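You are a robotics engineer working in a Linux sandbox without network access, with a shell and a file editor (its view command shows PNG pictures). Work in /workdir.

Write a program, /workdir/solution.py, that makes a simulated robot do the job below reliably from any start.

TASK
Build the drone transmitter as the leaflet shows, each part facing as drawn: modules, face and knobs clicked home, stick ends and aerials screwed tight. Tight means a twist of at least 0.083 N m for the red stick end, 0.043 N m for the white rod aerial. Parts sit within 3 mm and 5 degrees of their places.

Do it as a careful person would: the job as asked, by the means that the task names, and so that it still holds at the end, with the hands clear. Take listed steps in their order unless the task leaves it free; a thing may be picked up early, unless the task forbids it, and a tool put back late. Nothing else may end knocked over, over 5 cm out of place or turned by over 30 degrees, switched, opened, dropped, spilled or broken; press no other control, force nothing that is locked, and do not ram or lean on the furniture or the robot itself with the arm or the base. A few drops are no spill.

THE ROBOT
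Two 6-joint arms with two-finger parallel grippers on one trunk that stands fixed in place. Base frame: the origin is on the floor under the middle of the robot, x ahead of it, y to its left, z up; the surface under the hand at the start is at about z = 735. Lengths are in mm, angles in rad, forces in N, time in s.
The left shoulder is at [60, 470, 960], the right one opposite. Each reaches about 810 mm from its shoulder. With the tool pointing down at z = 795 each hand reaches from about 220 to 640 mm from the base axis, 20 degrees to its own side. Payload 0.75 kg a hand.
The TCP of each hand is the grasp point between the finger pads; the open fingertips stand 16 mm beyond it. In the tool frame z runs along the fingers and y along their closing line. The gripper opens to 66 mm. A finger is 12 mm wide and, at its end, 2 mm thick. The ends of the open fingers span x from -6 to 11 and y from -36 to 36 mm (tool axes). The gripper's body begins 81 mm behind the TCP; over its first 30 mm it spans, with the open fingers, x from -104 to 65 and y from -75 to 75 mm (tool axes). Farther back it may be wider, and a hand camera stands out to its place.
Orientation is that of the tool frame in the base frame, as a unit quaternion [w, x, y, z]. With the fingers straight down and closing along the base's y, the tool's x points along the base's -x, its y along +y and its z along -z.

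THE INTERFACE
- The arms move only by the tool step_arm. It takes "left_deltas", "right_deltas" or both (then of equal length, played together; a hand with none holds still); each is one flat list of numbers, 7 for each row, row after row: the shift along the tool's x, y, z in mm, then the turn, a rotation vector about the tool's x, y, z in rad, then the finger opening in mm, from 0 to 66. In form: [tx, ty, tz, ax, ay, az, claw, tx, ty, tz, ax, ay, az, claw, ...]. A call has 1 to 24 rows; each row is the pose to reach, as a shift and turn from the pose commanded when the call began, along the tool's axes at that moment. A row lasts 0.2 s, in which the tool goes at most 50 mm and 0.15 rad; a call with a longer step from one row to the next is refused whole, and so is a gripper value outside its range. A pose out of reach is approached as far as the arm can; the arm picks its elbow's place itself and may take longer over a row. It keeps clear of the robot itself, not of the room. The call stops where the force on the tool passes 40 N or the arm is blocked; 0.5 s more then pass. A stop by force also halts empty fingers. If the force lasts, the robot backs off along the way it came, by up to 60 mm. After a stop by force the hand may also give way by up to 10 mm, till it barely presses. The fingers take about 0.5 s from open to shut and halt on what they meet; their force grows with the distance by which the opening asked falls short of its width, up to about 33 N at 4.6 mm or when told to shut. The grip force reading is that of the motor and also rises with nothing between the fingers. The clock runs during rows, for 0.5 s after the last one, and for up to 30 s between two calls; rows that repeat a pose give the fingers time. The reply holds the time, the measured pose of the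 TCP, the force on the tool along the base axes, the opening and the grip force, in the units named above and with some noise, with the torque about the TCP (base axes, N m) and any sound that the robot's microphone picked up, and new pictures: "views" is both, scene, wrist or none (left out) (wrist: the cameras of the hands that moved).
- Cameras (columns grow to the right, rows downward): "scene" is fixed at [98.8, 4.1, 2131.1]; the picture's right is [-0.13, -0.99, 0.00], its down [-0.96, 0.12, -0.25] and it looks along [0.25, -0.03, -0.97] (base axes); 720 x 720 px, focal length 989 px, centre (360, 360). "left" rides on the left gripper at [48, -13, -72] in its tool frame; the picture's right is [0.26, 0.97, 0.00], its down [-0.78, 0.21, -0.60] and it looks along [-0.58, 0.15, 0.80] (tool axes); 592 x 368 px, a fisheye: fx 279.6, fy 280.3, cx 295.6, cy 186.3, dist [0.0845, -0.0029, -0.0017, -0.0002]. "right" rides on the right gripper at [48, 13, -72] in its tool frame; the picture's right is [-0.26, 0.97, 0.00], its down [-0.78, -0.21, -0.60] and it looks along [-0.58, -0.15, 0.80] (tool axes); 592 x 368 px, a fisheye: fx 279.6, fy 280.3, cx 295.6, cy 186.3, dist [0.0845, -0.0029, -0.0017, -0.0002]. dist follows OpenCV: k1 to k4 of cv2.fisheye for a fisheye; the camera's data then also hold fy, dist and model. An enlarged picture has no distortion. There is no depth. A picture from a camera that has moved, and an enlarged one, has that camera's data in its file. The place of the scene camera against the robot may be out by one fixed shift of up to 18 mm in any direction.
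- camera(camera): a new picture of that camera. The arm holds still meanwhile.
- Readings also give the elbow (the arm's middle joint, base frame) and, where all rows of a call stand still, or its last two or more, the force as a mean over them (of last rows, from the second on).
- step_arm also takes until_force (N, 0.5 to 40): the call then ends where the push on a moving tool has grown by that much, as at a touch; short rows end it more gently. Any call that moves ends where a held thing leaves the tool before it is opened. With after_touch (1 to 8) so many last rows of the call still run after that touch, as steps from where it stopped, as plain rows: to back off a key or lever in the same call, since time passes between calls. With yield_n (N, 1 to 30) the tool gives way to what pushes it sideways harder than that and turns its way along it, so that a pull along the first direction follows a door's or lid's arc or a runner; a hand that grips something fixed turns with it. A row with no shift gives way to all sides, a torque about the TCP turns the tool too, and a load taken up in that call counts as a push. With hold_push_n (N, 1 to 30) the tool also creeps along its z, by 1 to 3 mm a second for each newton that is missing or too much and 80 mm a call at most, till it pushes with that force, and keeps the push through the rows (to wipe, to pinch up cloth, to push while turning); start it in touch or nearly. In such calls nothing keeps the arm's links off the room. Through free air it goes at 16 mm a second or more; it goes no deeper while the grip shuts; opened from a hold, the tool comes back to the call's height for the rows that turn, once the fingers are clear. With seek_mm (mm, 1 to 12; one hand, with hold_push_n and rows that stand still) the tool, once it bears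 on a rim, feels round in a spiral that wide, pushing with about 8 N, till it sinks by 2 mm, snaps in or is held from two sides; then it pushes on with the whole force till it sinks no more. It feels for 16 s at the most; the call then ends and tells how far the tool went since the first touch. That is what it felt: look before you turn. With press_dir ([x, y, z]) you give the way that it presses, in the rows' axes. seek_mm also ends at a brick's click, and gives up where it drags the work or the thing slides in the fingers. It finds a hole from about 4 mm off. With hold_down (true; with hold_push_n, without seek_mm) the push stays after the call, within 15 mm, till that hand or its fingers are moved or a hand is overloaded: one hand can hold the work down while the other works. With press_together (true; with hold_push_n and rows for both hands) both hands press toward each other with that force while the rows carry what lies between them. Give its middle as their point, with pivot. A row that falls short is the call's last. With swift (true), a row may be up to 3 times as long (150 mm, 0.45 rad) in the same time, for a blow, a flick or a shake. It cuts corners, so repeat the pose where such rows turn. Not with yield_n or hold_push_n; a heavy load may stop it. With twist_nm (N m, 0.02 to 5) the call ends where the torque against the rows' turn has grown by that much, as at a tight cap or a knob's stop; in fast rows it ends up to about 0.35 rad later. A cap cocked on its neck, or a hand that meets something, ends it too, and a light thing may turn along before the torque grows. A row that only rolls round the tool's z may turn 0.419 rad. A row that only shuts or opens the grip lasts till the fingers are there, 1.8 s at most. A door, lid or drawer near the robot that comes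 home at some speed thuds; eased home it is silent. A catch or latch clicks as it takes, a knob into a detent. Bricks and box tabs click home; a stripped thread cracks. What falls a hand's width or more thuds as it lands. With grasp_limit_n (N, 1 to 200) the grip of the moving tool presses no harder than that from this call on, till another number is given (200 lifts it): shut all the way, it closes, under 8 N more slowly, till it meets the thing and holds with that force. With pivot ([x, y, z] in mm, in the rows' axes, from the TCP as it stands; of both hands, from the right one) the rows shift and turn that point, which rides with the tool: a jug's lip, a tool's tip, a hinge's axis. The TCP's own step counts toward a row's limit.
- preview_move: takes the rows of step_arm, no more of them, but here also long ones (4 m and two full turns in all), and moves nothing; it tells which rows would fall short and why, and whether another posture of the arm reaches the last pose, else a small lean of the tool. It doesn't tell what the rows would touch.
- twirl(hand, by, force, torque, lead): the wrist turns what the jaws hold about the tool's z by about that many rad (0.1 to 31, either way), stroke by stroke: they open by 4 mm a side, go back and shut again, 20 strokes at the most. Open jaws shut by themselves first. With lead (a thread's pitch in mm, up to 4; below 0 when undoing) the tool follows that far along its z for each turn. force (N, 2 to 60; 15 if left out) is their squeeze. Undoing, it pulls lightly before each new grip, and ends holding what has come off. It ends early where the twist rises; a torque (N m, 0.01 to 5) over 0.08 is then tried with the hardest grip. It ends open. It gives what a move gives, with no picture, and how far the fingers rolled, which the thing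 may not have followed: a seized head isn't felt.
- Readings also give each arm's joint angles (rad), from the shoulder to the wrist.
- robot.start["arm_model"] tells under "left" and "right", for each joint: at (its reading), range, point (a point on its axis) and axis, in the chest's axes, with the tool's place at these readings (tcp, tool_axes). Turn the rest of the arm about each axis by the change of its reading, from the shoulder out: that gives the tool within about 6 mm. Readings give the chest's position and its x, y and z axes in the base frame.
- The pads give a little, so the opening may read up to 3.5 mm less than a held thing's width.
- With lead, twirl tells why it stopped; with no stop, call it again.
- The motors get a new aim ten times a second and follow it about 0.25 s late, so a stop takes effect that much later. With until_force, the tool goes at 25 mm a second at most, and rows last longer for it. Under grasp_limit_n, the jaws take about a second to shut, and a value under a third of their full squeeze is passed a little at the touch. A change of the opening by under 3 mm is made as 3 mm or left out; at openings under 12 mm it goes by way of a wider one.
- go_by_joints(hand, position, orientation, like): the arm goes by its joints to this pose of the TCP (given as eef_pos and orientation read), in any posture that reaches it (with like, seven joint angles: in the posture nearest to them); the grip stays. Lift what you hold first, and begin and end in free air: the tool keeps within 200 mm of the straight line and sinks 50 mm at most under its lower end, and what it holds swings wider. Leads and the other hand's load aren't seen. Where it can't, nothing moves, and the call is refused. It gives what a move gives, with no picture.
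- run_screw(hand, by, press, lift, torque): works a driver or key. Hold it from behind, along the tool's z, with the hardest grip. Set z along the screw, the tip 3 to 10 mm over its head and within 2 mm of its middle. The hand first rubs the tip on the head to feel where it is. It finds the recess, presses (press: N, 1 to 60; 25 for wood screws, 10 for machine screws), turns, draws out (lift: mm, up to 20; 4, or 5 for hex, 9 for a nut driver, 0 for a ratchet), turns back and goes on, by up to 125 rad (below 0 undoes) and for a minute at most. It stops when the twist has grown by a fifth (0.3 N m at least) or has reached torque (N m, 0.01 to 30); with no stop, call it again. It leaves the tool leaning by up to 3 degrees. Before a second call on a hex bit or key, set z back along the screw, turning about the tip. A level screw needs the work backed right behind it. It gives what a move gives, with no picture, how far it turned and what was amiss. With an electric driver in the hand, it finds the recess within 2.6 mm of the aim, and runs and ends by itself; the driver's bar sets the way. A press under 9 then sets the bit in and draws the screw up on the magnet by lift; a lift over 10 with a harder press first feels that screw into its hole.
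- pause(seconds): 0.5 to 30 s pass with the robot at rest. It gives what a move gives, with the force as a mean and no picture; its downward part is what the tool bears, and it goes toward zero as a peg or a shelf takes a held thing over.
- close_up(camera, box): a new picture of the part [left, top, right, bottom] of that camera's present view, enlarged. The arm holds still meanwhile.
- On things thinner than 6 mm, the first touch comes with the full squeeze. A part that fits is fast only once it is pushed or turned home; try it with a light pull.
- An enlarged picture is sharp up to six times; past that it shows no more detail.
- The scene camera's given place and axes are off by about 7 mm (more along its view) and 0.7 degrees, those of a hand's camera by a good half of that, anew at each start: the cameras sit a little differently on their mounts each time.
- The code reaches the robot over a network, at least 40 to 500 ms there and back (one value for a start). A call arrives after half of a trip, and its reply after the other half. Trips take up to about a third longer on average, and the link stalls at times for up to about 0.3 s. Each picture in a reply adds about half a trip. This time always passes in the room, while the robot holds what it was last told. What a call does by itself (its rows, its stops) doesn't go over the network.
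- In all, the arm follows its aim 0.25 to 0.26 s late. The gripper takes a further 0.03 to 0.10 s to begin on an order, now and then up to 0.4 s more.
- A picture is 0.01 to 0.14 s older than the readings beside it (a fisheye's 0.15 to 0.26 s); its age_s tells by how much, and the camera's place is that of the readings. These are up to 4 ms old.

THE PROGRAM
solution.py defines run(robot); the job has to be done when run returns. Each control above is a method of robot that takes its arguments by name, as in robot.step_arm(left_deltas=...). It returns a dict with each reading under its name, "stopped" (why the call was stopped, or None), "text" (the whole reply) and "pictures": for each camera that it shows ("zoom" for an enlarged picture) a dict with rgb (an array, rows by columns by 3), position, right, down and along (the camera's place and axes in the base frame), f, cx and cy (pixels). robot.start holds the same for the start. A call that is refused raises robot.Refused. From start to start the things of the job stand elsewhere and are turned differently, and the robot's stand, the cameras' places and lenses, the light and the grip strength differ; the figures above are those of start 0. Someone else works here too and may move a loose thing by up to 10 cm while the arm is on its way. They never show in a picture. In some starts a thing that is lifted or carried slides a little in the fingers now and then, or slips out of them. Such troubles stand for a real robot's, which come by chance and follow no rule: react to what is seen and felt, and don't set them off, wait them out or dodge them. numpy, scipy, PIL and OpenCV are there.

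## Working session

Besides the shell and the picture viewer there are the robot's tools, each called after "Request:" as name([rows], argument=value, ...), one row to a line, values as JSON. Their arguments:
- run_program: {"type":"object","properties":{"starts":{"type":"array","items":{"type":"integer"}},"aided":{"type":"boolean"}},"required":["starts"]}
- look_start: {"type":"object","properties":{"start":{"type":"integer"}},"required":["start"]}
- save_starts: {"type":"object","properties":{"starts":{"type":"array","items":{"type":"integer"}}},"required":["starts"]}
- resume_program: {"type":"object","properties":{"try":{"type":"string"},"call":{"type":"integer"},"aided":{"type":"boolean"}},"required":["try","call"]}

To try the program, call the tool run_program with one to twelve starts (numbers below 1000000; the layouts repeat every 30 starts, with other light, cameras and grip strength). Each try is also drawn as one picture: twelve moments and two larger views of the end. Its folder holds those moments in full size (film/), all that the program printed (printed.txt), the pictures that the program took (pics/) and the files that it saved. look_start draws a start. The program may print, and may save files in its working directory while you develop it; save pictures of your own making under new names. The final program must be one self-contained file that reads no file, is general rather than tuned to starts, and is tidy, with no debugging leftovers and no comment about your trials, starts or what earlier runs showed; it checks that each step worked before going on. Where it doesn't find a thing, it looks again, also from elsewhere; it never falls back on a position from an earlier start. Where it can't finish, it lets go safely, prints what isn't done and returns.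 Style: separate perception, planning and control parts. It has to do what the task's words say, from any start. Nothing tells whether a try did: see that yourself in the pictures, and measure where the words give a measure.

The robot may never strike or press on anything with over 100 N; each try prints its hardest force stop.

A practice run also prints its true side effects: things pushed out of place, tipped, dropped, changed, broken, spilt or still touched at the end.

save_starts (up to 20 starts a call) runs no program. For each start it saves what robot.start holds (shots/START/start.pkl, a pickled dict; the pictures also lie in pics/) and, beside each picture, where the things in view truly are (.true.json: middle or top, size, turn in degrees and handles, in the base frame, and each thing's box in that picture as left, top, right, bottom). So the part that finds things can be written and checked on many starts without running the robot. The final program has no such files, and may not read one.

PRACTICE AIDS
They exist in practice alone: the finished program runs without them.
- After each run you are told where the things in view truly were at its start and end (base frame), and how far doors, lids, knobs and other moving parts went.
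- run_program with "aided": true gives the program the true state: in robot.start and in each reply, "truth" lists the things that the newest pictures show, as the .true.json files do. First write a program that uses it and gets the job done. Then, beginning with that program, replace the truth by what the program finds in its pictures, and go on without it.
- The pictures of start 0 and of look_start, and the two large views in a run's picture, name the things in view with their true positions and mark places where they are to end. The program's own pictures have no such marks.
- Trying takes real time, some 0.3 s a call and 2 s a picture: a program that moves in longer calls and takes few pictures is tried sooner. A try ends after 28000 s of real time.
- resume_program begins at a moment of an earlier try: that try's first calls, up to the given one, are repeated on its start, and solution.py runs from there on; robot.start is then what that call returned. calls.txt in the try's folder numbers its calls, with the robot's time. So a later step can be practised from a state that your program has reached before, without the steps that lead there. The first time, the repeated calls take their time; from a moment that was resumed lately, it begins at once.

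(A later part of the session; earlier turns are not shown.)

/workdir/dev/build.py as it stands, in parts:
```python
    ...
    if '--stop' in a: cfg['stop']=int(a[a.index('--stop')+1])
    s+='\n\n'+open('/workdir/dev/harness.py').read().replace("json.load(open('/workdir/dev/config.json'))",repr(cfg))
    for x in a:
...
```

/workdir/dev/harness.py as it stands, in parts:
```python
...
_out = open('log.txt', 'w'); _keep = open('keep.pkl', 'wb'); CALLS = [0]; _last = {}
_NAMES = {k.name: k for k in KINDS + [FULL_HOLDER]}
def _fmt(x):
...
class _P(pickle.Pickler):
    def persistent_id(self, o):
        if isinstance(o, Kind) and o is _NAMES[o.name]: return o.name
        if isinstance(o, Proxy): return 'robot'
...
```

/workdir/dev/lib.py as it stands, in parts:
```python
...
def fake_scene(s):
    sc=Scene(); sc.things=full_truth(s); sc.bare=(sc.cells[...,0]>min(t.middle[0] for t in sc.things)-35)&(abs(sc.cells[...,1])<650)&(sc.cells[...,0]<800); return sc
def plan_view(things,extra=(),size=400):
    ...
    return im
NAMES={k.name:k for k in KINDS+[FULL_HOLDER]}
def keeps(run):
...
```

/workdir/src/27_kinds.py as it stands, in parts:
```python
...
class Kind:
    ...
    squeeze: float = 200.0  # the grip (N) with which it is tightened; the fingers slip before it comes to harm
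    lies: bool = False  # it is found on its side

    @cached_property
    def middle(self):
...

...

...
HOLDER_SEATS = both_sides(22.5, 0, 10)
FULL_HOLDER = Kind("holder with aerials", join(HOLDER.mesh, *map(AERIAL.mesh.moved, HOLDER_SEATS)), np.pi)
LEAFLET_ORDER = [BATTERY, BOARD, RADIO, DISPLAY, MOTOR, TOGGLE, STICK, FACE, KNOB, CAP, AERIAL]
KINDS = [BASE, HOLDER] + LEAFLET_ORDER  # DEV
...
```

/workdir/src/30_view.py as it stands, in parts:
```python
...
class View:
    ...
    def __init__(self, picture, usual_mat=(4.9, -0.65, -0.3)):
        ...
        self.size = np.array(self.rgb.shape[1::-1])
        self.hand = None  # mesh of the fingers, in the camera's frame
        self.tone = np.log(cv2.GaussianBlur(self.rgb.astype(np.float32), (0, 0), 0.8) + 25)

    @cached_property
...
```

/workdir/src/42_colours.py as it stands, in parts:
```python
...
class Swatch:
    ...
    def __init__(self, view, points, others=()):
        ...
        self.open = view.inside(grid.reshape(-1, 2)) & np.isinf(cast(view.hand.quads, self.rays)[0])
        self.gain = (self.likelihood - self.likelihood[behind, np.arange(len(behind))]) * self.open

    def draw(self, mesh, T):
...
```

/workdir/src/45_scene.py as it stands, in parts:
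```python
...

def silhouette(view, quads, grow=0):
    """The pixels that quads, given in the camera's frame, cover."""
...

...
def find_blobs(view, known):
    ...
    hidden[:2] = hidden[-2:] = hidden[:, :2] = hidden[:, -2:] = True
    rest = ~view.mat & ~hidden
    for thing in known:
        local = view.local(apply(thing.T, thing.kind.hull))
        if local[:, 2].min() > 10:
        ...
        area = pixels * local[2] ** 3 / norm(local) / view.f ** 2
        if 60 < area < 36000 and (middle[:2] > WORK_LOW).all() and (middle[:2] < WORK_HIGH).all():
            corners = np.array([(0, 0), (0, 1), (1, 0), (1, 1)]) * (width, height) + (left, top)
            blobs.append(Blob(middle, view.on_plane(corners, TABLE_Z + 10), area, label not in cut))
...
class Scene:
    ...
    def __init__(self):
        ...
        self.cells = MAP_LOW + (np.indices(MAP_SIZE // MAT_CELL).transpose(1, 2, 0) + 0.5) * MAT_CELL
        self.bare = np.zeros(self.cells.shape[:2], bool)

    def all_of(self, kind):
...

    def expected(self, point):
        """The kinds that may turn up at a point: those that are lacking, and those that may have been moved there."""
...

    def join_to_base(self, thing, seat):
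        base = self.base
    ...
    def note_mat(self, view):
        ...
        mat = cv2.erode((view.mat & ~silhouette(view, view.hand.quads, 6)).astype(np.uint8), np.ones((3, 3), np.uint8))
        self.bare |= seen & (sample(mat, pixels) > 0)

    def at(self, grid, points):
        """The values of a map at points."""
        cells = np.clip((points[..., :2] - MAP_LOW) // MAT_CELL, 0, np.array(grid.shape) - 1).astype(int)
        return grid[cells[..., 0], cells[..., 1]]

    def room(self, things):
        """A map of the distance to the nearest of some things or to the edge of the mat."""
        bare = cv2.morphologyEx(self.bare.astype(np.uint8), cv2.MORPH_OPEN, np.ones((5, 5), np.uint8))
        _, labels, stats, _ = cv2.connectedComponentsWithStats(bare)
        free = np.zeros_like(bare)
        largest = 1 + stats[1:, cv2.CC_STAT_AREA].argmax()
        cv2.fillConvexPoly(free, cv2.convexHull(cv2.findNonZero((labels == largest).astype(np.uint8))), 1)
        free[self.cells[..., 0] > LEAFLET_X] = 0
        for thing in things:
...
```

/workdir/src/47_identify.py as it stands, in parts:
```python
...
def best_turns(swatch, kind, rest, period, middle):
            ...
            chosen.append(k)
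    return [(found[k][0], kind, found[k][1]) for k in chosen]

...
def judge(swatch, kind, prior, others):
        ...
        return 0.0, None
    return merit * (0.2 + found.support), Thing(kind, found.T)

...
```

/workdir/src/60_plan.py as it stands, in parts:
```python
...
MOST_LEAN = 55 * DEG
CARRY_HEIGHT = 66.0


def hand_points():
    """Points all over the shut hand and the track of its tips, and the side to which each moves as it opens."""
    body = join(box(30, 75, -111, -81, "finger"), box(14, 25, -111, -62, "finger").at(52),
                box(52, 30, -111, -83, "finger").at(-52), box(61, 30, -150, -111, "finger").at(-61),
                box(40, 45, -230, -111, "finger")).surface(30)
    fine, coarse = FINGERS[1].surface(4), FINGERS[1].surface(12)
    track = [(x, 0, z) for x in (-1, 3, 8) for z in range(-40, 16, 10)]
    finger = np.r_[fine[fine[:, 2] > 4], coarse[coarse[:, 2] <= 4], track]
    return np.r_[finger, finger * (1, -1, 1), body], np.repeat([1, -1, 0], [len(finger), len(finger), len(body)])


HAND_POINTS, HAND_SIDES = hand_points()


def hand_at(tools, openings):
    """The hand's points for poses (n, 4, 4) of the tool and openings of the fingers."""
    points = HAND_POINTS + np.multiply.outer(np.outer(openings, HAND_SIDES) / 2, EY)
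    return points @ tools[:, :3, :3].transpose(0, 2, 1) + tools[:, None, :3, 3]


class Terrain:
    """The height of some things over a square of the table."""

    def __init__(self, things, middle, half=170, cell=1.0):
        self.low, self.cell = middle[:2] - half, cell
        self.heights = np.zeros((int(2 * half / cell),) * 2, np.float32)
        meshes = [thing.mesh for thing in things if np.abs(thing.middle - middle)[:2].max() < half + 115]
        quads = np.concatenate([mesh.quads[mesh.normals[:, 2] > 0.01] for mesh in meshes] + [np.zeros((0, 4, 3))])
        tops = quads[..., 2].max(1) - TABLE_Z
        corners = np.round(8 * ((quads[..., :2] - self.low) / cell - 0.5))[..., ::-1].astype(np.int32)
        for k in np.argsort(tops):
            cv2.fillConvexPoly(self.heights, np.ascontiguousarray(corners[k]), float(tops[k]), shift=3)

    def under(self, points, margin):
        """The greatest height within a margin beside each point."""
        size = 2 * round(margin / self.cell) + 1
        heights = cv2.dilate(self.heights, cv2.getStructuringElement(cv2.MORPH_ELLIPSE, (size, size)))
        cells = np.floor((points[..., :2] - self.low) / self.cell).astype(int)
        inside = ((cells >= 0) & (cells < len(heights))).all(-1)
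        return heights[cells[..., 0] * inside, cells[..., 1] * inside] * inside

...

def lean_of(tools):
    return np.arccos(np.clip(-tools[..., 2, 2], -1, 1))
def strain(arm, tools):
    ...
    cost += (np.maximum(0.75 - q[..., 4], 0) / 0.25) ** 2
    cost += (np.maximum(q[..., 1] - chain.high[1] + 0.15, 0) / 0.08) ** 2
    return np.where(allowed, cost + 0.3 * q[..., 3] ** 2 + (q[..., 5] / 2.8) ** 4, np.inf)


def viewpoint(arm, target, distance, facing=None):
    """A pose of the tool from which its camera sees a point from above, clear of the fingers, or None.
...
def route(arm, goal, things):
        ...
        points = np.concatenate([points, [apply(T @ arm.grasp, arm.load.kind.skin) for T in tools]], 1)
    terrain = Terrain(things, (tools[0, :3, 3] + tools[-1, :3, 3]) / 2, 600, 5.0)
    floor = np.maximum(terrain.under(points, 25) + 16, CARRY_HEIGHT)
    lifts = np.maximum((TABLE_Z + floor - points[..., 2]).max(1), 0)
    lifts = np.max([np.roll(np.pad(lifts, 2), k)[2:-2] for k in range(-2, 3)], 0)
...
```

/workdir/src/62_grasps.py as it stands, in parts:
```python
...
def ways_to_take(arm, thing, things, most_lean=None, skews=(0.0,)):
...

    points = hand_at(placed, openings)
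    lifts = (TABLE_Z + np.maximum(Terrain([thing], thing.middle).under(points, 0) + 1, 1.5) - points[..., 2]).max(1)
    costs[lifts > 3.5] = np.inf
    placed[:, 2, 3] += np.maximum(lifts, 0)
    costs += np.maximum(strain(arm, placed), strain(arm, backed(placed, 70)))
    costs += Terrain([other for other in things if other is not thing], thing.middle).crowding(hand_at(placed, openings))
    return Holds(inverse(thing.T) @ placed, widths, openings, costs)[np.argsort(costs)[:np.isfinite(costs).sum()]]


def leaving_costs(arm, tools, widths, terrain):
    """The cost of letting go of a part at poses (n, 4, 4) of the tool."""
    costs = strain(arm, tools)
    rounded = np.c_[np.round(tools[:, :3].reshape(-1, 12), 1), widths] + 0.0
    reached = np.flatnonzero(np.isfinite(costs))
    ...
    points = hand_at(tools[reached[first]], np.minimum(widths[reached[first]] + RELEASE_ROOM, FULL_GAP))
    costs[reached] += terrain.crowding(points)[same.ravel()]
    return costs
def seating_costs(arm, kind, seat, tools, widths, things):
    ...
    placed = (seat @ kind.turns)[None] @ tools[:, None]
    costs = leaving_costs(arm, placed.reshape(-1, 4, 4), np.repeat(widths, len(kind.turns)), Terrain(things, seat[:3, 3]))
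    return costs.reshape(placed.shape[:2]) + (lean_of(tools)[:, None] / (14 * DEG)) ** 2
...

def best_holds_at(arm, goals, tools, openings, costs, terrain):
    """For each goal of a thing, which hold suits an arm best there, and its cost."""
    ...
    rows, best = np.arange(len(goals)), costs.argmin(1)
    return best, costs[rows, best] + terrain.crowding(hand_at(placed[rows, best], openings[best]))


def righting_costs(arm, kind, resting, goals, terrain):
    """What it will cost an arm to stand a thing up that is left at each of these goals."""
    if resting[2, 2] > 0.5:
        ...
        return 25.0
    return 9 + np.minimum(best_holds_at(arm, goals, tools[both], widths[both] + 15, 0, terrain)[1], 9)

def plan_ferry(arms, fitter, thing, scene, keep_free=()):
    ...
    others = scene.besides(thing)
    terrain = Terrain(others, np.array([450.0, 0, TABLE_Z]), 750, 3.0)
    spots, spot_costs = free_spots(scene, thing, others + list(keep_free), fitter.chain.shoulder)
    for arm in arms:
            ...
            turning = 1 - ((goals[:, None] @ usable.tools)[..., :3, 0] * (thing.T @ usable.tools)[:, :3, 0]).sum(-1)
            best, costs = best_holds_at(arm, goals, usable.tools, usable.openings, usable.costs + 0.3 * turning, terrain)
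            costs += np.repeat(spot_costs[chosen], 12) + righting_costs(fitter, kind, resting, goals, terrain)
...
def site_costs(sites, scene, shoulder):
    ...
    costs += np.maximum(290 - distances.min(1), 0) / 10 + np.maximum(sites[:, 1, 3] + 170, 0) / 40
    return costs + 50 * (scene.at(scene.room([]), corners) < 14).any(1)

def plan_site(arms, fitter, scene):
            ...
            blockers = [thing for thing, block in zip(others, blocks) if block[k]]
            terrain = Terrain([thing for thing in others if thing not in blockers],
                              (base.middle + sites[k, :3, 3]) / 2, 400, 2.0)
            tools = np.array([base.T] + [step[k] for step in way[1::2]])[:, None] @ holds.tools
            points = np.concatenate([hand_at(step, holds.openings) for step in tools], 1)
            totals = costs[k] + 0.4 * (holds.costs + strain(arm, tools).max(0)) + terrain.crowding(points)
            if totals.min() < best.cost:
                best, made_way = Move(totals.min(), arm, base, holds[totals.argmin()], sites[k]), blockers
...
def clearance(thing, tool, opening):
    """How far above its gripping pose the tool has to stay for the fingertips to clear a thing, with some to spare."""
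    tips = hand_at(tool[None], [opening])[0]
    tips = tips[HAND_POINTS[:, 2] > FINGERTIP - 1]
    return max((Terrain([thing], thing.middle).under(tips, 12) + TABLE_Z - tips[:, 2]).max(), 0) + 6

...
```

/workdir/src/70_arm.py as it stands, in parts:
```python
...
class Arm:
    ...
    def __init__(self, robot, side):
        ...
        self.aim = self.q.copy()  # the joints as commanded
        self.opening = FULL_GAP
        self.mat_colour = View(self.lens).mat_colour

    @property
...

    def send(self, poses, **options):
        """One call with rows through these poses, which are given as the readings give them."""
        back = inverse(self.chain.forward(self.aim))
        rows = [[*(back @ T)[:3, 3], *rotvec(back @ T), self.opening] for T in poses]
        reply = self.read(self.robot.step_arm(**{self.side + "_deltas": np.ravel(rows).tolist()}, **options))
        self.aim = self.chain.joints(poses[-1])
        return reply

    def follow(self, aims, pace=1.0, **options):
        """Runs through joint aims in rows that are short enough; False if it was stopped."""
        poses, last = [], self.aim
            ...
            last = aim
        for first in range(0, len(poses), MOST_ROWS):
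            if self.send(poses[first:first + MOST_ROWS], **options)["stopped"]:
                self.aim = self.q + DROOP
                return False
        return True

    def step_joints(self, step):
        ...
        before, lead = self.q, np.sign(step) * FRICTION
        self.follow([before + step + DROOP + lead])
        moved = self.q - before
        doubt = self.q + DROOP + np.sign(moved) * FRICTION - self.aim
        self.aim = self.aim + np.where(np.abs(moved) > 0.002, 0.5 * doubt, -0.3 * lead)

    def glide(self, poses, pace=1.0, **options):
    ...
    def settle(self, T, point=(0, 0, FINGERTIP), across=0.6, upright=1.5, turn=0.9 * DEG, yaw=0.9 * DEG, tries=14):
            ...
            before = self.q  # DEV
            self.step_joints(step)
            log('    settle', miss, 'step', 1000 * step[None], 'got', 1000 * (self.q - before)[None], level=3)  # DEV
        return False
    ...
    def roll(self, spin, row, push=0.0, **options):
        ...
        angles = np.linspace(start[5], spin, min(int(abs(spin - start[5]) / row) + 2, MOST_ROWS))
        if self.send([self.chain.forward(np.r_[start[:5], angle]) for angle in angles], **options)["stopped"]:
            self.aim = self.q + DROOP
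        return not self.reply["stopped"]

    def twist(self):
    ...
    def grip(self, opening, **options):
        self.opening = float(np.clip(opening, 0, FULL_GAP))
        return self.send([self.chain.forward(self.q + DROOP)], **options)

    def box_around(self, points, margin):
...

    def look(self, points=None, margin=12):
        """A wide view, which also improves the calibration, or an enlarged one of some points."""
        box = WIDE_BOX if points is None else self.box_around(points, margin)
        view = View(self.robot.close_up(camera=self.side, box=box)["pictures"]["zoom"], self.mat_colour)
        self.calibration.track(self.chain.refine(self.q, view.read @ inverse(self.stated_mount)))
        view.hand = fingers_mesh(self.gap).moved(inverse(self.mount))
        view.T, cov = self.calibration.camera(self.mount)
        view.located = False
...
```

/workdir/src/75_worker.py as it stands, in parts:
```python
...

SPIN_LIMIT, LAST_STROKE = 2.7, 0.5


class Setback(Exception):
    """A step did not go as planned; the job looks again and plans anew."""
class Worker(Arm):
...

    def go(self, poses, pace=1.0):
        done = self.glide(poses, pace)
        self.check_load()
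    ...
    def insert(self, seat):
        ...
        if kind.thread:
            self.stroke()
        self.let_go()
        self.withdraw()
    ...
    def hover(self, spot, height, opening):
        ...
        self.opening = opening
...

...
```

```bash
cd /workdir && cat > /tmp/e.py <<'E'
exec(open('/workdir/dev/ed.py').read())
between('src/60_plan.py','def hand_points','def lean_of','''def hand_points():
    """Points all over the shut hand and its track as it comes in, and the side to which each moves as it opens."""
    body = join(box(30, 75, -170, -81, "finger"), box(14, 25, -150, -62, "finger").at(52),
                box(52, 30, -111, -83, "finger").at(-52), box(61, 30, -230, -111, "finger").at(-61),
                box(40, 45, -230, -170, "finger")).surface(30)
    fine, coarse = FINGERS[1].surface(4), FINGERS[1].surface(12)
    track = [(x, 0, z) for x in (-1, 3, 8) for z in range(-40, 16, 10)]
    finger = np.r_[fine[fine[:, 2] > 4], coarse[coarse[:, 2] <= 4], track]
    return np.r_[finger, finger * (1, -1, 1), body], np.repeat([1, -1, 0], [len(finger), len(finger), len(body)])


HAND_POINTS, HAND_SIDES = hand_points()


def hand_at(tools, openings):
    """The hand's points for poses (n, 4, 4) of the tool and openings of the fingers."""
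    points = HAND_POINTS + np.multiply.outer(np.outer(openings, HAND_SIDES) / 2, EY)
    return points @ tools[:, :3, :3].transpose(0, 2, 1) + tools[:, None, :3, 3]


class Terrain:
    """The height of some things and of the robot's stand around a cloud of points."""

    def __init__(self, things, points, cell=1.0):
        flat = points[..., :2].reshape(-1, 2)
        low, high = flat.min(0) - 40, flat.max(0) + 40
        self.cell = max((high - low).max() / 400, cell)
        self.cells = tuple(np.moveaxis(((points[..., :2] - low) / self.cell).astype(int), -1, 0))
        self.above = points[..., 2] - TABLE_Z
        self.heights = np.zeros(((high - low) / self.cell).astype(int) + 1, np.float32)
        self.heights[:max(int((STAND_X - low[0]) / self.cell), 0)] = STAND_HEIGHT
        meshes = [thing.mesh for thing in things if (np.abs(2 * thing.middle[:2] - low - high) < high - low + 230).all()]
        quads = np.concatenate([mesh.quads[mesh.normals[:, 2] > 0.01] for mesh in meshes] + [np.zeros((0, 4, 3))])
        tops = quads[..., 2].max(1) - TABLE_Z
        corners = np.round(8 * ((quads[..., :2] - low) / self.cell - 0.5))[..., ::-1].astype(np.int32)
        for k in np.argsort(tops):
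            cv2.fillConvexPoly(self.heights, np.ascontiguousarray(corners[k]), float(tops[k]), shift=3)

    def under(self, margin):
        """The greatest height within a margin beside each point."""
        size = 2 * round(margin / self.cell) + 1
        return cv2.dilate(self.heights, cv2.getStructuringElement(cv2.MORPH_ELLIPSE, (size, size)))[self.cells]

    def cost(self, steps):
        """For each row of points, the sum of the costs of the steps (margin beside, margin above, cost) that it breaks."""
        total = 0.0
        for beside, above, cost in steps:
            heights = self.under(beside)
            total = total + np.where(((heights > 0) & (self.above < heights + above)).any(-1), cost, 0)
        return total


def crowding(points, things, gripped=None):
    """A cost for each row of hand's points: inf where it hits something, 0 with ample room."""
    if len(points) == 0:
        return np.zeros(0)
    body = np.resize(HAND_SIDES == 0, points.shape[1])
    return (Terrain([thing for thing in things if thing is not gripped], points[:, ~body]).cost(FINGER_ROOM)
            + Terrain(things, points[:, body], 4.0).cost(BODY_ROOM))


''')
edit('src/60_plan.py',('CARRY_HEIGHT = 66.0\n','''CARRY_HEIGHT = 66.0
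STAND_X, STAND_HEIGHT = 165.0, 125.0  # how far ahead and how high above the table the robot's stand reaches
FINGER_ROOM = ((7, 2.5, 0.2), (4, 2.5, 0.8), (2, 2, 3.0), (0.4, 0.4, np.inf))
BODY_ROOM = ((36, 16, 0.3), (28, 11, 1.5), (21, 6, np.inf))
'''),
('''    cost += (np.maximum(q[..., 1] - chain.high[1] + 0.15, 0) / 0.08) ** 2
''','''    cost += (np.maximum(q[..., 1] - chain.high[1] + 0.15, 0) / 0.08) ** 2
    for failed in arm.failures:
        alike = (tools[..., :3, :3] * failed[:3, :3]).sum((-1, -2)) > 1 + 2 * np.cos(25 * DEG)
        cost += 2.5 * (alike & (norm(tools[..., :3, 3] - failed[:3, 3]) < 25))
'''),
('''    terrain = Terrain(things, (tools[0, :3, 3] + tools[-1, :3, 3]) / 2, 600, 5.0)
    floor = np.maximum(terrain.under(points, 25) + 16, CARRY_HEIGHT)
''','''    floor = np.maximum(Terrain(things, points, 5.0).under(28) + 16, CARRY_HEIGHT)
'''))
edit('src/62_grasps.py',
('''    points = hand_at(placed, openings)
    lifts = (TABLE_Z + np.maximum(Terrain([thing], thing.middle).under(points, 0) + 1, 1.5) - points[..., 2]).max(1)
    costs[lifts > 3.5] = np.inf
    placed[:, 2, 3] += np.maximum(lifts, 0)
    costs += np.maximum(strain(arm, placed), strain(arm, backed(placed, 70)))
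    costs += Terrain([other for other in things if other is not thing], thing.middle).crowding(hand_at(placed, openings))
''','''    costs += np.maximum(strain(arm, placed), strain(arm, backed(placed, 70)))
    if np.isfinite(costs).any():
        points = hand_at(placed, openings)
        own = Terrain([thing], points[:, HAND_SIDES != 0])
        lifts = np.maximum((own.under(0) + 1 - own.above).max(1), TABLE_Z + 1.5 - points[..., 2].min(1))
        costs[lifts > 3.5] = np.inf
        placed[:, 2, 3] += np.maximum(lifts, 0)
        costs += crowding(hand_at(placed, openings), things, thing)
'''),
('def leaving_costs(arm, tools, widths, terrain):','def leaving_costs(arm, tools, widths, things):'),
('terrain.crowding(points)[same.ravel()]','crowding(points, things)[same.ravel()]'),
('np.repeat(widths, len(kind.turns)), Terrain(things, seat[:3, 3]))','np.repeat(widths, len(kind.turns)), things)'),
('def best_holds_at(arm, goals, tools, openings, costs, terrain):','def best_holds_at(arm, goals, tools, openings, costs, things):'),
('terrain.crowding(hand_at(placed[rows, best], openings[best]))','crowding(hand_at(placed[rows, best], openings[best]), things)'),
('def righting_costs(arm, kind, resting, goals, terrain):','def righting_costs(arm, kind, resting, goals, things):'),
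('widths[both] + 15, 0, terrain)','widths[both] + 15, 0, things)'),
('''    terrain = Terrain(others, np.array([450.0, 0, TABLE_Z]), 750, 3.0)
''',''),
('0.3 * turning, terrain)','0.3 * turning, others)'),('resting, goals, terrain)\n            moves','resting, goals, others)\n            moves'),
('''            terrain = Terrain([thing for thing in others if thing not in blockers],
                              (base.middle + sites[k, :3, 3]) / 2, 400, 2.0)
''',''),
('''strain(arm, tools).max(0)) + terrain.crowding(points)''','''strain(arm, tools).max(0))
            totals += crowding(points, scene.besides(base, *blockers))'''),
('''    tips = hand_at(tool[None], [opening])[0]
    tips = tips[HAND_POINTS[:, 2] > FINGERTIP - 1]
    return max((Terrain([thing], thing.middle).under(tips, 12) + TABLE_Z - tips[:, 2]).max(), 0) + 6''',
'''    tips = Terrain([thing], hand_at(tool[None], [opening])[0, HAND_POINTS[:, 2] > FINGERTIP - 1])
    return max((tips.under(12) - tips.above).max(), 0) + 6'''))
edit('src/75_worker.py',('''        terrain = Terrain(self.scene.besides(base), base.middle)
        tool = spot @ upright[(strain(self, tools) + terrain.crowding(hand_at(tools, np.full(24, opening)))).argmin()]
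''','''        costs = strain(self, tools) + crowding(hand_at(tools, np.full(24, opening)), self.scene.besides(base))
        tool = spot @ upright[costs.argmin()]
'''))
edit('src/70_arm.py',('''        self.opening = FULL_GAP
''','''        self.opening = FULL_GAP
        self.failures = []  # poses of the tool at which something went wrong
'''))
E
python3 /tmp/e.py && grep -n "errain" src/*.py | grep -v "^src/60" ; python3 -c "
exec(open('/workdir/dev/lib.py').read()); print(len(HAND_POINTS),(HAND_SIDES==0).sum())"; (python3 dev/t_plan.py 0 1 2 3 4 5 6 7 8 9 > /tmp/p1.txt 2>&1 &  python3 dev/t_plan.py 10 11 12 13 14 15 16 17 18 19 > /tmp/p2.txt 2>&1; wait); cat /tmp/p1.txt /tmp/p2.txt | cut -c1-420
```

```text
src/62_grasps.py:43:        own = Terrain([thing], points[:, HAND_SIDES != 0])
src/62_grasps.py:238:    tips = Terrain([thing], hand_at(tool[None], [opening])[0, HAND_POINTS[:, 2] > FINGERTIP - 1])
673 281
0 4.7 ferries 11 clear knob ('r', 0.4); BASE right [557. -79.]->[ 480. -255.] 59 c7.9; maxd 531; stick end ferry0 r 12.9; stick end ferry1 r 2.8
1 5.6 ferries 10 BASE right [ 519. -124.]->[ 420. -180.] 14 c3.6; maxd 527; stick end ferry0 r 10.1; stick end ferry1 r 2.9; stick end ferry0 r 14.0; stick end ferry1 r 2.8
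2 6.0 ferries 15 clear board ('r', 1.8); clear motor ('r', 0.4); clear stick end ('r', 10.1); clear knob ('r', 0.8); clear stick end ('r', 11.2); BASE left [565.  21.]->[ 375. -165.] -15 c12.6; maxd 508
3 5.6 ferries 14 clear radio module ('l', 1.5); clear face ('r', 1.3); clear stick end ('r', 10.9); BASE left [554. 148.]->[ 375. -150.] -29 c12.9; maxd 511; board ferry0 l 8.8; stick end ferry0 r 11.7; stick end ferry1 r 2.9
4 5.0 ferries 12 clear motor ('r', 0.7); BASE right [ 511. -138.]->[ 375. -180.] 0 c4.6; maxd 516; stick end ferry0 r 9.7; stick end ferry1 r 2.8; stick end ferry0 l 15.5; stick end ferry1 r 3.7
5 5.0 ferries 13 clear radio module ('r', 1.2); BASE right [ 475. -121.]->[ 420. -195.] 15 c4.5; maxd 520; stick end ferry0 r 10.9; stick end ferry1 r 2.5; stick end ferry0 r 15.7; stick end ferry1 r 3.1
6 4.9 ferries 11 BASE right [ 482. -122.]->[ 435. -195.] 30 c3.0; maxd 523; stick end ferry0 r 11.3; stick end ferry1 r 2.7
7 6.1 ferries 14 clear face ('r', 3.6); clear stick end ('r', 12.0); BASE right [471. -85.]->[ 495. -360.] 14 c10.6; maxd 531; stick end ferry0 l 9.9; stick end ferry1 r 2.9
8 5.1 ferries 14 BASE left [511. -27.]->[ 375. -150.] 0 c4.2; maxd 518; stick end ferry0 r 9.8; stick end ferry1 r 2.6; stick end ferry0 r 10.3; stick end ferry1 r 2.8
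9 6.0 ferries 14 clear battery ('r', 0.8); BASE left [497. -89.]->[ 375. -165.] 0 c5.3; maxd 509; stick end ferry0 r 11.6; stick end ferry1 r 2.8; stick end ferry0 r 10.4; stick end ferry1 r 2.8
10 6.6 ferries 14 clear stick end ('r', 10.4); BASE right [510. -24.]->[ 420. -180.] -30 c6.7; maxd 534; stick unit ferry0 r 11.2; stick end ferry0 r 12.0; stick end ferry1 r 2.9
11 4.7 ferries 14 clear face ('r', 1.2); clear stick end ('r', 10.7); BASE right [582. -33.]->[ 390. -165.] 15 c10.3; maxd 522
12 4.8 ferries 13 BASE right [ 446. -117.]->[ 405. -180.] 0 c3.3; maxd 523; display module ferry0 l 10.1; stick end ferry0 r 10.4; stick end ferry1 r 2.8; stick end ferry0 r 12.1; stick end ferry1 r 3.0
13 6.3 ferries 12 clear knob ('r', 0.6); clear stick end ('r', 10.8); BASE right [ 457. -115.]->[ 405. -195.] -14 c5.7; maxd 520; stick end ferry0 r 13.1; stick end ferry1 r 2.6
14 3.8 ferries 10 clear stick end ('r', 5.0); BASE right [469. -82.]->[ 390. -180.] 0 c4.4; maxd 517; stick end ferry0 r 10.2; stick end ferry1 r 3.0
15 4.8 ferries 14 clear face ('r', 1.0); clear stick end ('r', 9.9); BASE right [453.  48.]->[ 375. -135.] -45 c10.2; maxd 520; stick end ferry0 r 9.9; stick end ferry1 r 2.8; stick end ferry0 r 21.7; stick end ferry1 r 2.8
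16 5.0 ferries 14 BASE right [362. -56.]->[ 360. -150.] 0 c3.2; maxd 518; stick end ferry0 r 13.7; stick end ferry1 r 2.5; stick end ferry0 r 17.7; stick end ferry1 r 2.9
17 5.3 ferries 13 BASE right [564. -75.]->[ 405. -165.] -29 c4.0; maxd 522; stick end ferry0 r 10.5; stick end ferry1 r 2.8; stick end ferry0 r 10.7; stick end ferry1 r 2.7
18 5.0 ferries 11 clear motor ('r', 0.5); clear knob ('r', 0.9); BASE right [597. -19.]->[ 390. -165.] -45 c8.1; maxd 515
19 5.2 ferries 13 clear stick end ('r', 10.1); BASE right [468. -86.]->[ 420. -210.] -14 c5.8; maxd 529; stick end ferry0 r 12.0; stick end ferry1 r 2.7
```

```bash
cd /workdir && grep -h "REPLY" runs/0[12]*/log.txt | grep -v "heard: snap'\]" | cut -d' ' -f3- | sed 's/[0-9.]\+/N/g' | sort | uniq -c | sort -rn | cut -c1-420 | head; grep CHECKPOINT runs/025_start0/log.txt | tail -12 | cut -d' ' -f2 | tr '\n' ' '; dev/lg 025_start0 0 1380 1500 | cut -c1-100
```

```text
    101 REPLY step_arm None ["right joints allow a turn about the tool's z of: [N, -N]"]
     49 REPLY step_arm None ["left joints allow a turn about the tool's z of: [N, -N]"]
     21 REPLY twirl None ['fingers rolled: N', 'strokes: N']
     15 REPLY camera None ['taken']
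     12 REPLY twirl the twist at the wrist rose to the torque asked for ['fingers rolled: N', 'strokes: N']
      7 REPLY step_arm stopped in row N (right hand): the torque grew by the amount asked; the commanded pose is now the measured one []
      3 REPLY step_arm stopped in row N (right hand): the held thing left the tool; the commanded pose is now the measured one []
      1 REPLY twirl the grip shut on nothing ['fingers rolled: N', 'strokes: N']
      1 REPLY twirl it turns too hard, or the strokes slip, at about N N m ['fingers rolled: N', 'strokes: N']
      1 REPLY step_arm stopped in row N (left hand): the held thing left the tool; the commanded pose is now the measured one ["left joints allow a turn about the tool's z of: [N, -N]", 'stopped in row N (left hand): the held thing left the tool; the commanded pose is now the measured one']
1397 1628 1857 1951 1998 2046 2268 2494 2632 2682 2767 2808 1397 inspect stick end support 0.55 0.47 [-0.1 0.1 -1.1 | 0.3 0.3 0.0] clicked False
1397 CHECKPOINT t 1414 cpu 28
1409   stroke left 16.99 firm 0 gap 11.40 [0.4 0.2 -0.2]
1420   stroke left 11.61 firm 0 gap 11.80 [1.0 0.5 1.5]
1431   stroke left 6.21 firm 0 gap 11.80 [0.7 0.3 -0.3]
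1441   stroke left 0.83 firm 0 gap 11.80 [0.0 -0.6 -1.2]
1453   stroke left 0.33 firm 0 gap 11.80 [0.3 0.2 -0.4]
1466   stroke left -0.15 firm 1 gap 11.40 [0.2 -0.8 -0.3]
1476   stroke left -0.64 firm 0 gap 11.80 [0.4 0.6 -0.6]
1488   stroke left -1.12 firm 0 gap 9.90 [0.6 -2.7 0.5]
1499   stroke left -1.61 firm 0 gap 9.90 [0.5 -1.8 0.9]
```

```bash
cd /workdir && cat > /tmp/e.py <<'E'
exec(open('/workdir/dev/ed.py').read())
# ---- perception
edit('src/30_view.py',("""        self.hand = None  # mesh of the fingers, in the camera's frame
""","""        self.hand = None  # mesh of the fingers, in the camera's frame
        self.mat_map = np.ones((1, 1), bool)  # where on the table the mat lies
"""))
edit('src/42_colours.py',("""        self.gain = (self.likelihood - self.likelihood[behind, np.arange(len(behind))]) * self.open
""","""        self.open &= np.isfinite(self.depth) | ~off_mat(view, grid.reshape(-1, 2))
        self.gain = (self.likelihood - self.likelihood[behind, np.arange(len(behind))]) * self.open
"""))
edit('src/27_kinds.py',("""    lies: bool = False  # it is found on its side
""","""    lies: bool = False  # it is found on its side
    favour: float = 1.0  # its weight against kinds that look much like it
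"""),
("""FULL_HOLDER = Kind("holder with aerials", join(HOLDER.mesh, *map(AERIAL.mesh.moved, HOLDER_SEATS)), np.pi)
""","""LOADED_HOLDERS = [HOLDER] + [Kind(f"holder with {count} aerials", join(HOLDER.mesh, *map(AERIAL.mesh.moved, HOLDER_SEATS[:count])),
                                  2 * np.pi / count, favour=1.15 ** count) for count in (1, 2)]
"""))
edit('src/47_identify.py',("return [(found[k][0], kind, found[k][1]) for k in chosen]","return [(found[k][0] * kind.favour, kind, found[k][1]) for k in chosen]"),
("return merit * (0.2 + found.support), Thing","return merit * kind.favour * (0.2 + found.support), Thing"))
edit('src/45_scene.py',('''def silhouette(view, quads, grow=0):''','''def on_map(grid, points):
    """The values of a map of the table at points."""
    cells = np.clip((points[..., :2] - MAP_LOW) // MAT_CELL, 0, np.array(grid.shape) - 1).astype(int)
    return grid[cells[..., 0], cells[..., 1]]


def off_mat(view, pixels):
    """Which pixels look past the near edge or the sides of the mat."""
    points = view.on_plane(pixels)
    return (points[:, 0] < LEAFLET_X) & ~on_map(view.mat_map, points)


def silhouette(view, quads, grow=0):'''),
('''    rest = ~view.mat & ~hidden
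''','''    rest = ~view.mat & ~hidden
    rest[rest] = ~off_mat(view, np.argwhere(rest)[:, ::-1])
'''),
('''        if 60 < area < 36000 and (middle[:2] > WORK_LOW).all() and (middle[:2] < WORK_HIGH).all():
''','''        near = norm(local) < 1.9 * (view.T[2, 3] - TABLE_Z)
        if near and 60 < area < 36000 and (middle[:2] > WORK_LOW).all() and (middle[:2] < WORK_HIGH).all():
'''),
('''        self.bare = np.zeros(self.cells.shape[:2], bool)
''','''        self.bare, self.mat = np.zeros((2, *self.cells.shape[:2]), bool)
'''))
between('src/45_scene.py','    def expected(self, point):','    def join_to_base','''    def rack(self):
        """The holder and the aerials that stand on it."""
        holders = self.all_of(HOLDER)
        return holders + [aerial for aerial in self.all_of(AERIAL) for holder in holders
                          if aerial.upright and norm((aerial.middle - holder.middle)[:2]) < 35]

    def expected(self, point):
        """The kinds that may turn up at a point: those that are lacking, and those that may have been moved there."""
        near = [thing.kind for thing in self.things if thing.kind.radius < 60 and thing.kind is not AERIAL
                and norm((thing.middle - point)[:2]) < 125]
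        kinds = list(dict.fromkeys(self.lacking() + near))
        elsewhere = self.fitted.count(AERIAL) + sum(aerial not in self.rack() for aerial in self.all_of(AERIAL))
        return kinds + LOADED_HOLDERS[1:3 - elsewhere] * (HOLDER in kinds)

    def add(self, thing):
        """Takes in a thing; if its kind is complete, it stands for the nearest one of them."""
        if thing.kind in LOADED_HOLDERS:
            aerials = [Thing(AERIAL, thing.T @ seat) for seat in HOLDER_SEATS[:LOADED_HOLDERS.index(thing.kind)]]
            self.things = self.besides(*self.rack()) + [Thing(HOLDER, thing.T)] + aerials
        elif thing.kind in self.lacking():
            self.things.append(thing)
        else:
            min(self.all_of(thing.kind), key=lambda other: norm(other.middle - thing.middle)).T = thing.T

    def forget(self, thing):
        """Drops a thing that is no longer where it was; the holder and its aerials go together."""
        self.things = self.besides(*self.rack()) if thing in self.rack() else self.besides(thing)

''')
between('src/45_scene.py','''        self.bare |= seen''',None,'''        self.bare |= seen & (sample(mat, pixels) > 0)
        bare = cv2.morphologyEx(self.bare.astype(np.uint8), cv2.MORPH_OPEN, np.ones((3, 3), np.uint8))
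        count, labels, stats, _ = cv2.connectedComponentsWithStats(bare)
        if count > 1:
            largest = (labels == 1 + stats[1:, cv2.CC_STAT_AREA].argmax()).astype(np.uint8)
            self.mat[:] = cv2.erode(cv2.fillConvexPoly(largest, cv2.convexHull(cv2.findNonZero(largest)), 1), None)

    def room(self, things):
        """A map of the distance to the nearest of some things or to the edge of the mat."""
        free = (self.mat & (self.cells[..., 0] < LEAFLET_X)).astype(np.uint8)
        for thing in things:
            cells = (apply(thing.T, thing.kind.hull)[:, :2] - MAP_LOW) // MAT_CELL
            cv2.fillConvexPoly(free, cv2.convexHull(cells[:, ::-1].astype(np.int32)), 0)
        return cv2.distanceTransform(free, cv2.DIST_L2, 5) * MAT_CELL
''')
edit('src/62_grasps.py',('scene.at(scene.room([]), corners) < 14','on_map(scene.room([]), corners) < 10'))
edit('dev/lib.py',('sc.things=full_truth(s); sc.bare=','sc.things=full_truth(s); sc.mat='),('KINDS+[FULL_HOLDER]','KINDS+LOADED_HOLDERS'))
edit('dev/harness.py',('KINDS + [FULL_HOLDER]','KINDS + LOADED_HOLDERS'),("_NAMES[o.name]: return","_NAMES.get(o.name): return"))
# ---- arm
between('src/70_arm.py','    def send(self','    def follow','''    def send(self, poses, **options):
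        """One call with rows through these poses, which are given as the readings give them; False if it fell short."""
        back = inverse(self.chain.forward(self.aim))
        rows = [[*(back @ T)[:3, 3], *rotvec(back @ T), self.opening] for T in poses]
        reply = self.read(self.robot.step_arm(**{self.side + "_deltas": np.ravel(rows).tolist()}, **options))
        done = not reply["stopped"] and not any("out of reach" in name for name in reply)
        self.aim = self.chain.joints(poses[-1]) if done else self.q + DROOP
        return done

''')
edit('src/70_arm.py',('''        for first in range(0, len(poses), MOST_ROWS):
            if self.send(poses[first:first + MOST_ROWS], **options)["stopped"]:
                self.aim = self.q + DROOP
                return False
        return True
''','''        return all(self.send(poses[first:first + MOST_ROWS], **options) for first in range(0, len(poses), MOST_ROWS))
'''),
('''        if self.send([self.chain.forward(np.r_[start[:5], angle]) for angle in angles], **options)["stopped"]:
            self.aim = self.q + DROOP
        return not self.reply["stopped"]
''','''        return self.send([self.chain.forward(np.r_[start[:5], angle]) for angle in angles], **options)
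'''),
('''        return self.send([self.chain.forward(self.q + DROOP)], **options)
''','''        self.follow([self.q + DROOP], **options)
'''),
('''        self.follow([before + step + DROOP + lead])
        moved = self.q - before
        doubt = self.q + DROOP + np.sign(moved) * FRICTION - self.aim
        self.aim = self.aim + np.where(np.abs(moved) > 0.002, 0.5 * doubt, -0.3 * lead)
''','''        done = self.follow([before + step + DROOP + lead])
        moved = self.q - before
        doubt = self.q + DROOP + np.sign(moved) * FRICTION - self.aim
        self.aim = self.aim + np.where(np.abs(moved) > 0.002, 0.5 * doubt, -0.3 * lead) * done
        return done
'''),
('''            self.step_joints(step)
''','''            if not self.step_joints(step):
                break
'''))
# ---- worker
edit('src/75_worker.py',('''    def go(self, poses, pace=1.0):
''','''    def look(self, points=None, margin=12):
        view = super().look(points, margin)
        view.mat_map = self.scene.mat
        return view

    def go(self, poses, pace=1.0):
'''))
between('src/75_worker.py','    def stroke(self):',None,'''    def stroke(self, kind):
        """Turns the gripped part down its thread: as far as the wrist goes, but only a little near the end.

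        True if the part withstood more than the twist that it needs.
        """
        spin, firm = self.q[5], False
        if self.unturned > 1:
            self.roll(min(spin + self.unturned - 0.2, SPIN_LIMIT), 0.3, 5, twist_nm=LEAST_FELT_TWIST)
        else:
            self.roll(spin + LAST_STROKE, 0.1, 5, twist_nm=max(kind.twist + 0.07, LEAST_FELT_TWIST))
            firm = "torque" in (self.reply["stopped"] or "") or self.twist() > kind.twist + 0.04
        self.unturned -= self.q[5] - spin
        return firm

    def tighten(self, kind, seat):
        """Screws a part down that is on its thread, with a new grip for each stroke; True once it withstands its twist."""
        base, ((_, _, height), _, width, _) = self.scene.base, kind.grips[0]
        spot = seat @ pose(EZ * (height + PINCH[2] - FINGERTIP))

        def tool():
            upright = base.T @ spot @ pose(EZ * (FINGERTIP + max(self.unturned, 0) * THREAD_LEAD), TOOL_DOWN)
            spun = upright @ flat_pose(0, 0, 0, self.q[5] - self.calibration.joints(upright)[5])
            return spun @ pose(-PINCH * EX * (self.unturned <= 1))  # the hard last strokes need the middle of the pads

        self.hover(spot, kind.mesh.high[2] - height + 30, width + 14)
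        self.straight(backed(tool(), 3))
        firm = 0
        for _ in range(20):
            self.roll(-SPIN_LIMIT if self.unturned > 1 else min(self.q[5], SPIN_LIMIT - 1), 0.4)
            self.look()
            self.locate(base, 2.0)
            self.settle(tool(), PINCH * EZ, across=0.7, upright=1.2, turn=1.2 * DEG, yaw=np.inf)
            self.grip(0, grasp_limit_n=kind.squeeze)
            gripped = self.gap > width - 3
            if gripped:
                firm += self.stroke(kind)
            log('  stroke left %.2f firm %d' % (self.unturned, firm), 'gap', self.gap, self.miss(tool(), PINCH * EZ)[:3])  # DEV
            self.relax()
            self.grip(width + 9)
            if firm == FIRM_STROKES or not gripped:
                break
        self.withdraw()
        return firm == FIRM_STROKES
''')
edit('src/75_worker.py',('SPIN_LIMIT, LAST_STROKE = 2.7, 0.5\n','''SPIN_LIMIT, LAST_STROKE = 2.7, 0.5
LEAST_FELT_TWIST = 0.12  # N m; a smaller one cannot be told from the noise of the readings while the wrist turns
FIRM_STROKES = 2
'''),('            self.stroke()\n        self.let_go()','            self.stroke(kind)\n        self.let_go()'))
E
python3 /tmp/e.py && cat > dev/exp_t.py <<'E'
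FIRM_STROKES = 12
def experiment(job):
    a = job.fitter; a.failures = []; job.scene.mat = job.scene.bare.copy()
    a.tighten(CAP, CAP.seats[0])
    a.roll(a.q[5] - 0.5, 0.1, 0, twist_nm=0.02)
    for k in range(3):
        q = a.q; a.straight(shifted(a.tool, EZ * 15)); log('up', a.miss(shifted(a.calibration.tool(q), EZ * 15), PINCH))
        a.roll(a.q[5] + 0.9 * (-1) ** k, 0.1, 0, twist_nm=0.02)
E
python3 dev/build.py --resume 025_start0 1397 dev/exp_t.py
```

```text
2473 lines {'resume': ['025_start0', 1397]}
```

Request:
resume_program(try="025_start0", call=1397)

```text
start 0: the program ran to its end; ended at 1664 s after 218 calls; force stops 0; side effects: none; picture: runs/029_start0/film.png
truly, at the start (base frame, mm): grey transmitter base middle [562.0, -70.0, 749.0], turned -30.0 degrees; green transmitter board middle [471.0, 98.0, 743.0], turned -75.0 degrees; teal transmitter battery middle [395.0, -94.0, 747.0], turned 27.0 degrees; control stick unit middle [667.0, 308.0, 762.0], turned 34.0 degrees; orange toggle switch unit middle [545.0, 272.0, 761.0], turned -176.0 degrees; silver vibration motor middle [381.0, 133.0, 748.0], turned -171.0 degrees; control stick unit middle [631.0, 155.0, 762.0], turned -92.0 degrees; orange toggle switch unit middle [395.0, 46.0, 761.0], turned -90.0 degrees; silver vibration motor middle [325.0, -137.0, 748.0], turned -176.0 degrees; blue display module middle [386.0, 292.0, 744.0], turned 163.0 degrees; silver radio module middle [637.0, 239.0, 744.0], turned -5.0 degrees; cream transmitter face middle [690.0, -339.0, 751.0], turned 161.0 degrees; red stick end middle [371.0, -212.0, 741.0], turned 86.0 degrees; yellow-topped knob middle [488.0, -314.0, 742.0], turned -69.0 degrees; white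 rod aerial middle [366.0, -319.0, 793.0], turned -120.0 degrees; red stick end middle [388.0, -38.0, 741.0], turned -87.0 degrees
truly, at the end (base frame, mm): grey transmitter base middle [507.0, -350.0, 749.0], turned 8.0 degrees; green transmitter board middle [507.0, -347.0, 749.0], turned 8.0 degrees; teal transmitter battery middle [515.0, -407.0, 753.0], turned 8.0 degrees; control stick unit middle [559.0, -345.0, 768.0], turned 8.0 degrees; orange toggle switch unit middle [557.0, -302.0, 767.0], turned -172.0 degrees; silver vibration motor middle [570.0, -395.0, 754.0], turned 171.0 degrees; control stick unit middle [456.0, -360.0, 768.0], turned -173.0 degrees; orange toggle switch unit middle [445.0, -318.0, 767.0], turned 8.0 degrees; silver vibration motor middle [458.0, -411.0, 754.0], turned 115.0 degrees; blue display module middle [509.0, -365.0, 760.0], turned 8.0 degrees; silver radio module middle [504.0, -328.0, 759.0], turned 8.0 degrees; cream transmitter face middle [508.0, -361.0, 772.0], turned 7.0 degrees; red stick end middle [456.0, -360.0, 795.0], turned 123.0 degrees; yellow-topped knob middle [528.0, -306.0, 782.0], turned -53.0 degrees; white rod aerial middle [366.0, -319.0, 793.0], turned -120.0 degrees; red stick end middle [388.0, -38.0, 741.0], turned -87.0 degrees
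```

```bash
cd /workdir && W=130 dev/lg 029_start0 1 | grep -v 'base supp' | sed 's/; the commanded.*//'; W=130 dev/lg 029_start0 1 | grep 'base supp' | awk '{print $(NF)}' | tr '\n' ' '
```

```text
1413   stroke left 16.98 firm 0 gap 11.40 [0.3 0.9 -0.5]
1420   stroke left 11.60 firm 0 gap 11.40 [0.9 1.3 -0.5]
1427   stroke left 6.21 firm 0 gap 11.80 [1.0 1.2 -0.7]
1435   stroke left 0.83 firm 0 gap 11.80 [-1.6 -1.5 -1.0]
1446   twists [0.12, 0.12, 0.12]
1446   stroke left 0.35 firm 0 gap 11.40 [-0.7 0.2 -0.0]
1458   twists [0.03, 0.06, 0.05]
1458   stroke left -0.15 firm 0 gap 11.40 [-0.5 0.7 -0.1]
1467   twists [0.01, 0.01, 0.01]
1467   stroke left -0.65 firm 0 gap 11.80 [-0.7 0.2 -0.5]
1476   twists [0.13, 0.1, 0.14]
1476   stroke left -1.14 firm 1 gap 11.80 [-0.8 -0.2 -0.5]
1485   twists [0.12, 0.1, 0.05]
1485   stroke left -1.63 firm 1 gap 11.80 [-0.6 0.1 -0.8]
1494   twists [0.11, 0.09, 0.06]
1494   stroke left -2.12 firm 1 gap 11.80 [-1.0 0.6 -0.9]
1503   twists [0.02, 0.07, 0.05]
1503   stroke left -2.62 firm 1 gap 11.80 [-1.0 0.5 -1.0]
1515   twists [0.09, 0.04, 0.03]
1515   stroke left -3.12 firm 1 gap 11.80 [0.3 1.0 -0.1]
1525   twists [0.05, 0.06, 0.05]
1525   stroke left -3.62 firm 1 gap 11.80 [0.0 0.1 -0.1]
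1537   twists [0.05, 0.06, 0.08]
1537   stroke left -4.12 firm 1 gap 11.80 [0.1 -0.1 -0.4]
1548   twists [0.12, 0.1, 0.13]
1548   stroke left -4.61 firm 1 gap 11.80 [-0.4 -1.2 -0.2]
1559   twists [0.06, 0.06, 0.03]
1559   stroke left -5.10 firm 1 gap 11.80 [0.1 0.1 -0.4]
1571   twists [0.1, 0.1, 0.12]
1571   stroke left -5.59 firm 1 gap 12.20 [-0.0 0.3 -0.9]
1583   twists [0.06, 0.07, -0.02]
1583   stroke left -6.08 firm 1 gap 11.80 [-0.4 -0.5 -0.2]
1594   twists [0.14, 0.05, 0.07]
1594   stroke left -6.57 firm 1 gap 11.80 [-0.1 0.8 0.4]
1604   twists [0.12, 0.07, 0.08]
1604   stroke left -7.06 firm 1 gap 11.80 [-0.4 -0.2 0.7]
1610 up [0.4 -0.0 0.3 | 0.1 -0.2 -0.0]
1612 up [0.4 -0.1 0.0 | 0.0 -0.1 0.1]
1614 up [0.1 -0.4 0.8 | -0.1 0.2 -0.1]
1615 END t 1664 cpu 3
-0.1] -0.7] -0.4] -0.3] -0.0] 0.3] 0.7] -0.4] -0.1] 0.1] -0.4] 0.1] 0.1] -0.3] -0.0] 0.1] -0.1] -0.3] 0.3] -0.2] -0.2] 
```

```bash
cd /workdir && cat > dev/exp_t.py <<'E'
def experiment(job):
    a = job.fitter; a.failures = []; job.scene.mat = job.scene.bare.copy(); kind = CAP; seat = CAP.seats[0]
    base, ((_, _, height), _, width, _) = a.scene.base, kind.grips[0]
    spot = seat @ pose(EZ * (height + PINCH[2] - FINGERTIP)); off = [0.0]
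    def tool():
        upright = base.T @ spot @ pose(EZ * (FINGERTIP + max(a.unturned, 0) * THREAD_LEAD), TOOL_DOWN)
        return upright @ flat_pose(0, 0, 0, a.q[5] - a.calibration.joints(upright)[5]) @ pose(-off[0] * EX)
    def yaw():
        r = a.robot._r.camera(camera='scene')
        t = r['truth']['things'] if isinstance(r['truth'], dict) else r['truth']
        if isinstance(t, dict): t = t.get('scene', t)
        c = [x for x in t if 'stick end' in x['name'] and x['centre'][2] > 770]; b = [x for x in t if 'base' in x['name']]
        return (c[0]['yaw'] if c else None, b[0]['yaw'] if b else None)
    def ready(spin):
        a.roll(spin, 0.4); a.look(); a.locate(base, 2.0)
        a.settle(tool(), PINCH * EZ, across=0.7, upright=1.2, turn=1.2 * DEG, yaw=np.inf)
    def own(by, row, tw, push=5):
        ready(-1.0); a.grip(0, grasp_limit_n=200); s = a.q[5]; t0 = a.reply['right_torque'][2]
        ok = a.roll(s + by, row, push, twist_nm=tw); d = a.q[5] - s; a.unturned -= d
        out = ('own off %.1f row %.2f tw %.2f push %d' % (off[0], row, tw, push), 'STOP' if not ok else 'no', 'rolled %.2f' % d, t0, a.reply['right_torque'][2], 'gap', a.gap, 'gf', a.reply['right_grasp_force'])
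        a.relax(); a.grip(width + 9); log(*out, yaw())
    def tw(by, torque):
        ready(-1.0); T = a.tool
        r = a.read(a.robot.twirl(hand='right', by=by, force=60, torque=torque)); a.aim = a.q + DROOP; a.unturned -= r.get('fingers rolled', 0)
        log('twirl off %.1f tq %.2f' % (off[0], torque), r['stopped'], r.get('fingers rolled'), 'gap', a.gap, difference(a.tool, T), yaw())
        a.grip(width + 9)
    a.hover(spot, kind.mesh.high[2] - height + 30, width + 14); a.straight(backed(tool(), 3))
    while a.unturned > 3.2:
        ready(-SPIN_LIMIT); a.grip(0, grasp_limit_n=200); s = a.q[5]
        a.roll(min(s + a.unturned - 3, SPIN_LIMIT), 0.3, 5); a.unturned -= a.q[5] - s; a.relax(); a.grip(width + 9)
    off[0] = 2.5
    for t in (0.1, 0.12): own(0.5, 0.1, t)
    for t in (0.1, 0.12): tw(0.5, t)
    for k in range(3): own(0.5, 0.1, 0.11)
    for o in (2.5, 0):
        off[0] = o
        for row in (0.1, 0.04, 0.25):
            for t in (0.12, 0.15, 0.2): own(0.5, row, t)
    for o in (2.5, 0):
        off[0] = o
        for t in (0.11, 0.14, 0.18, 0.24): tw(0.5, t)
    a.withdraw()
E
python3 dev/build.py --resume 025_start0 1397 dev/exp_t.py
```

```text
2507 lines {'resume': ['025_start0', 1397]}
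```

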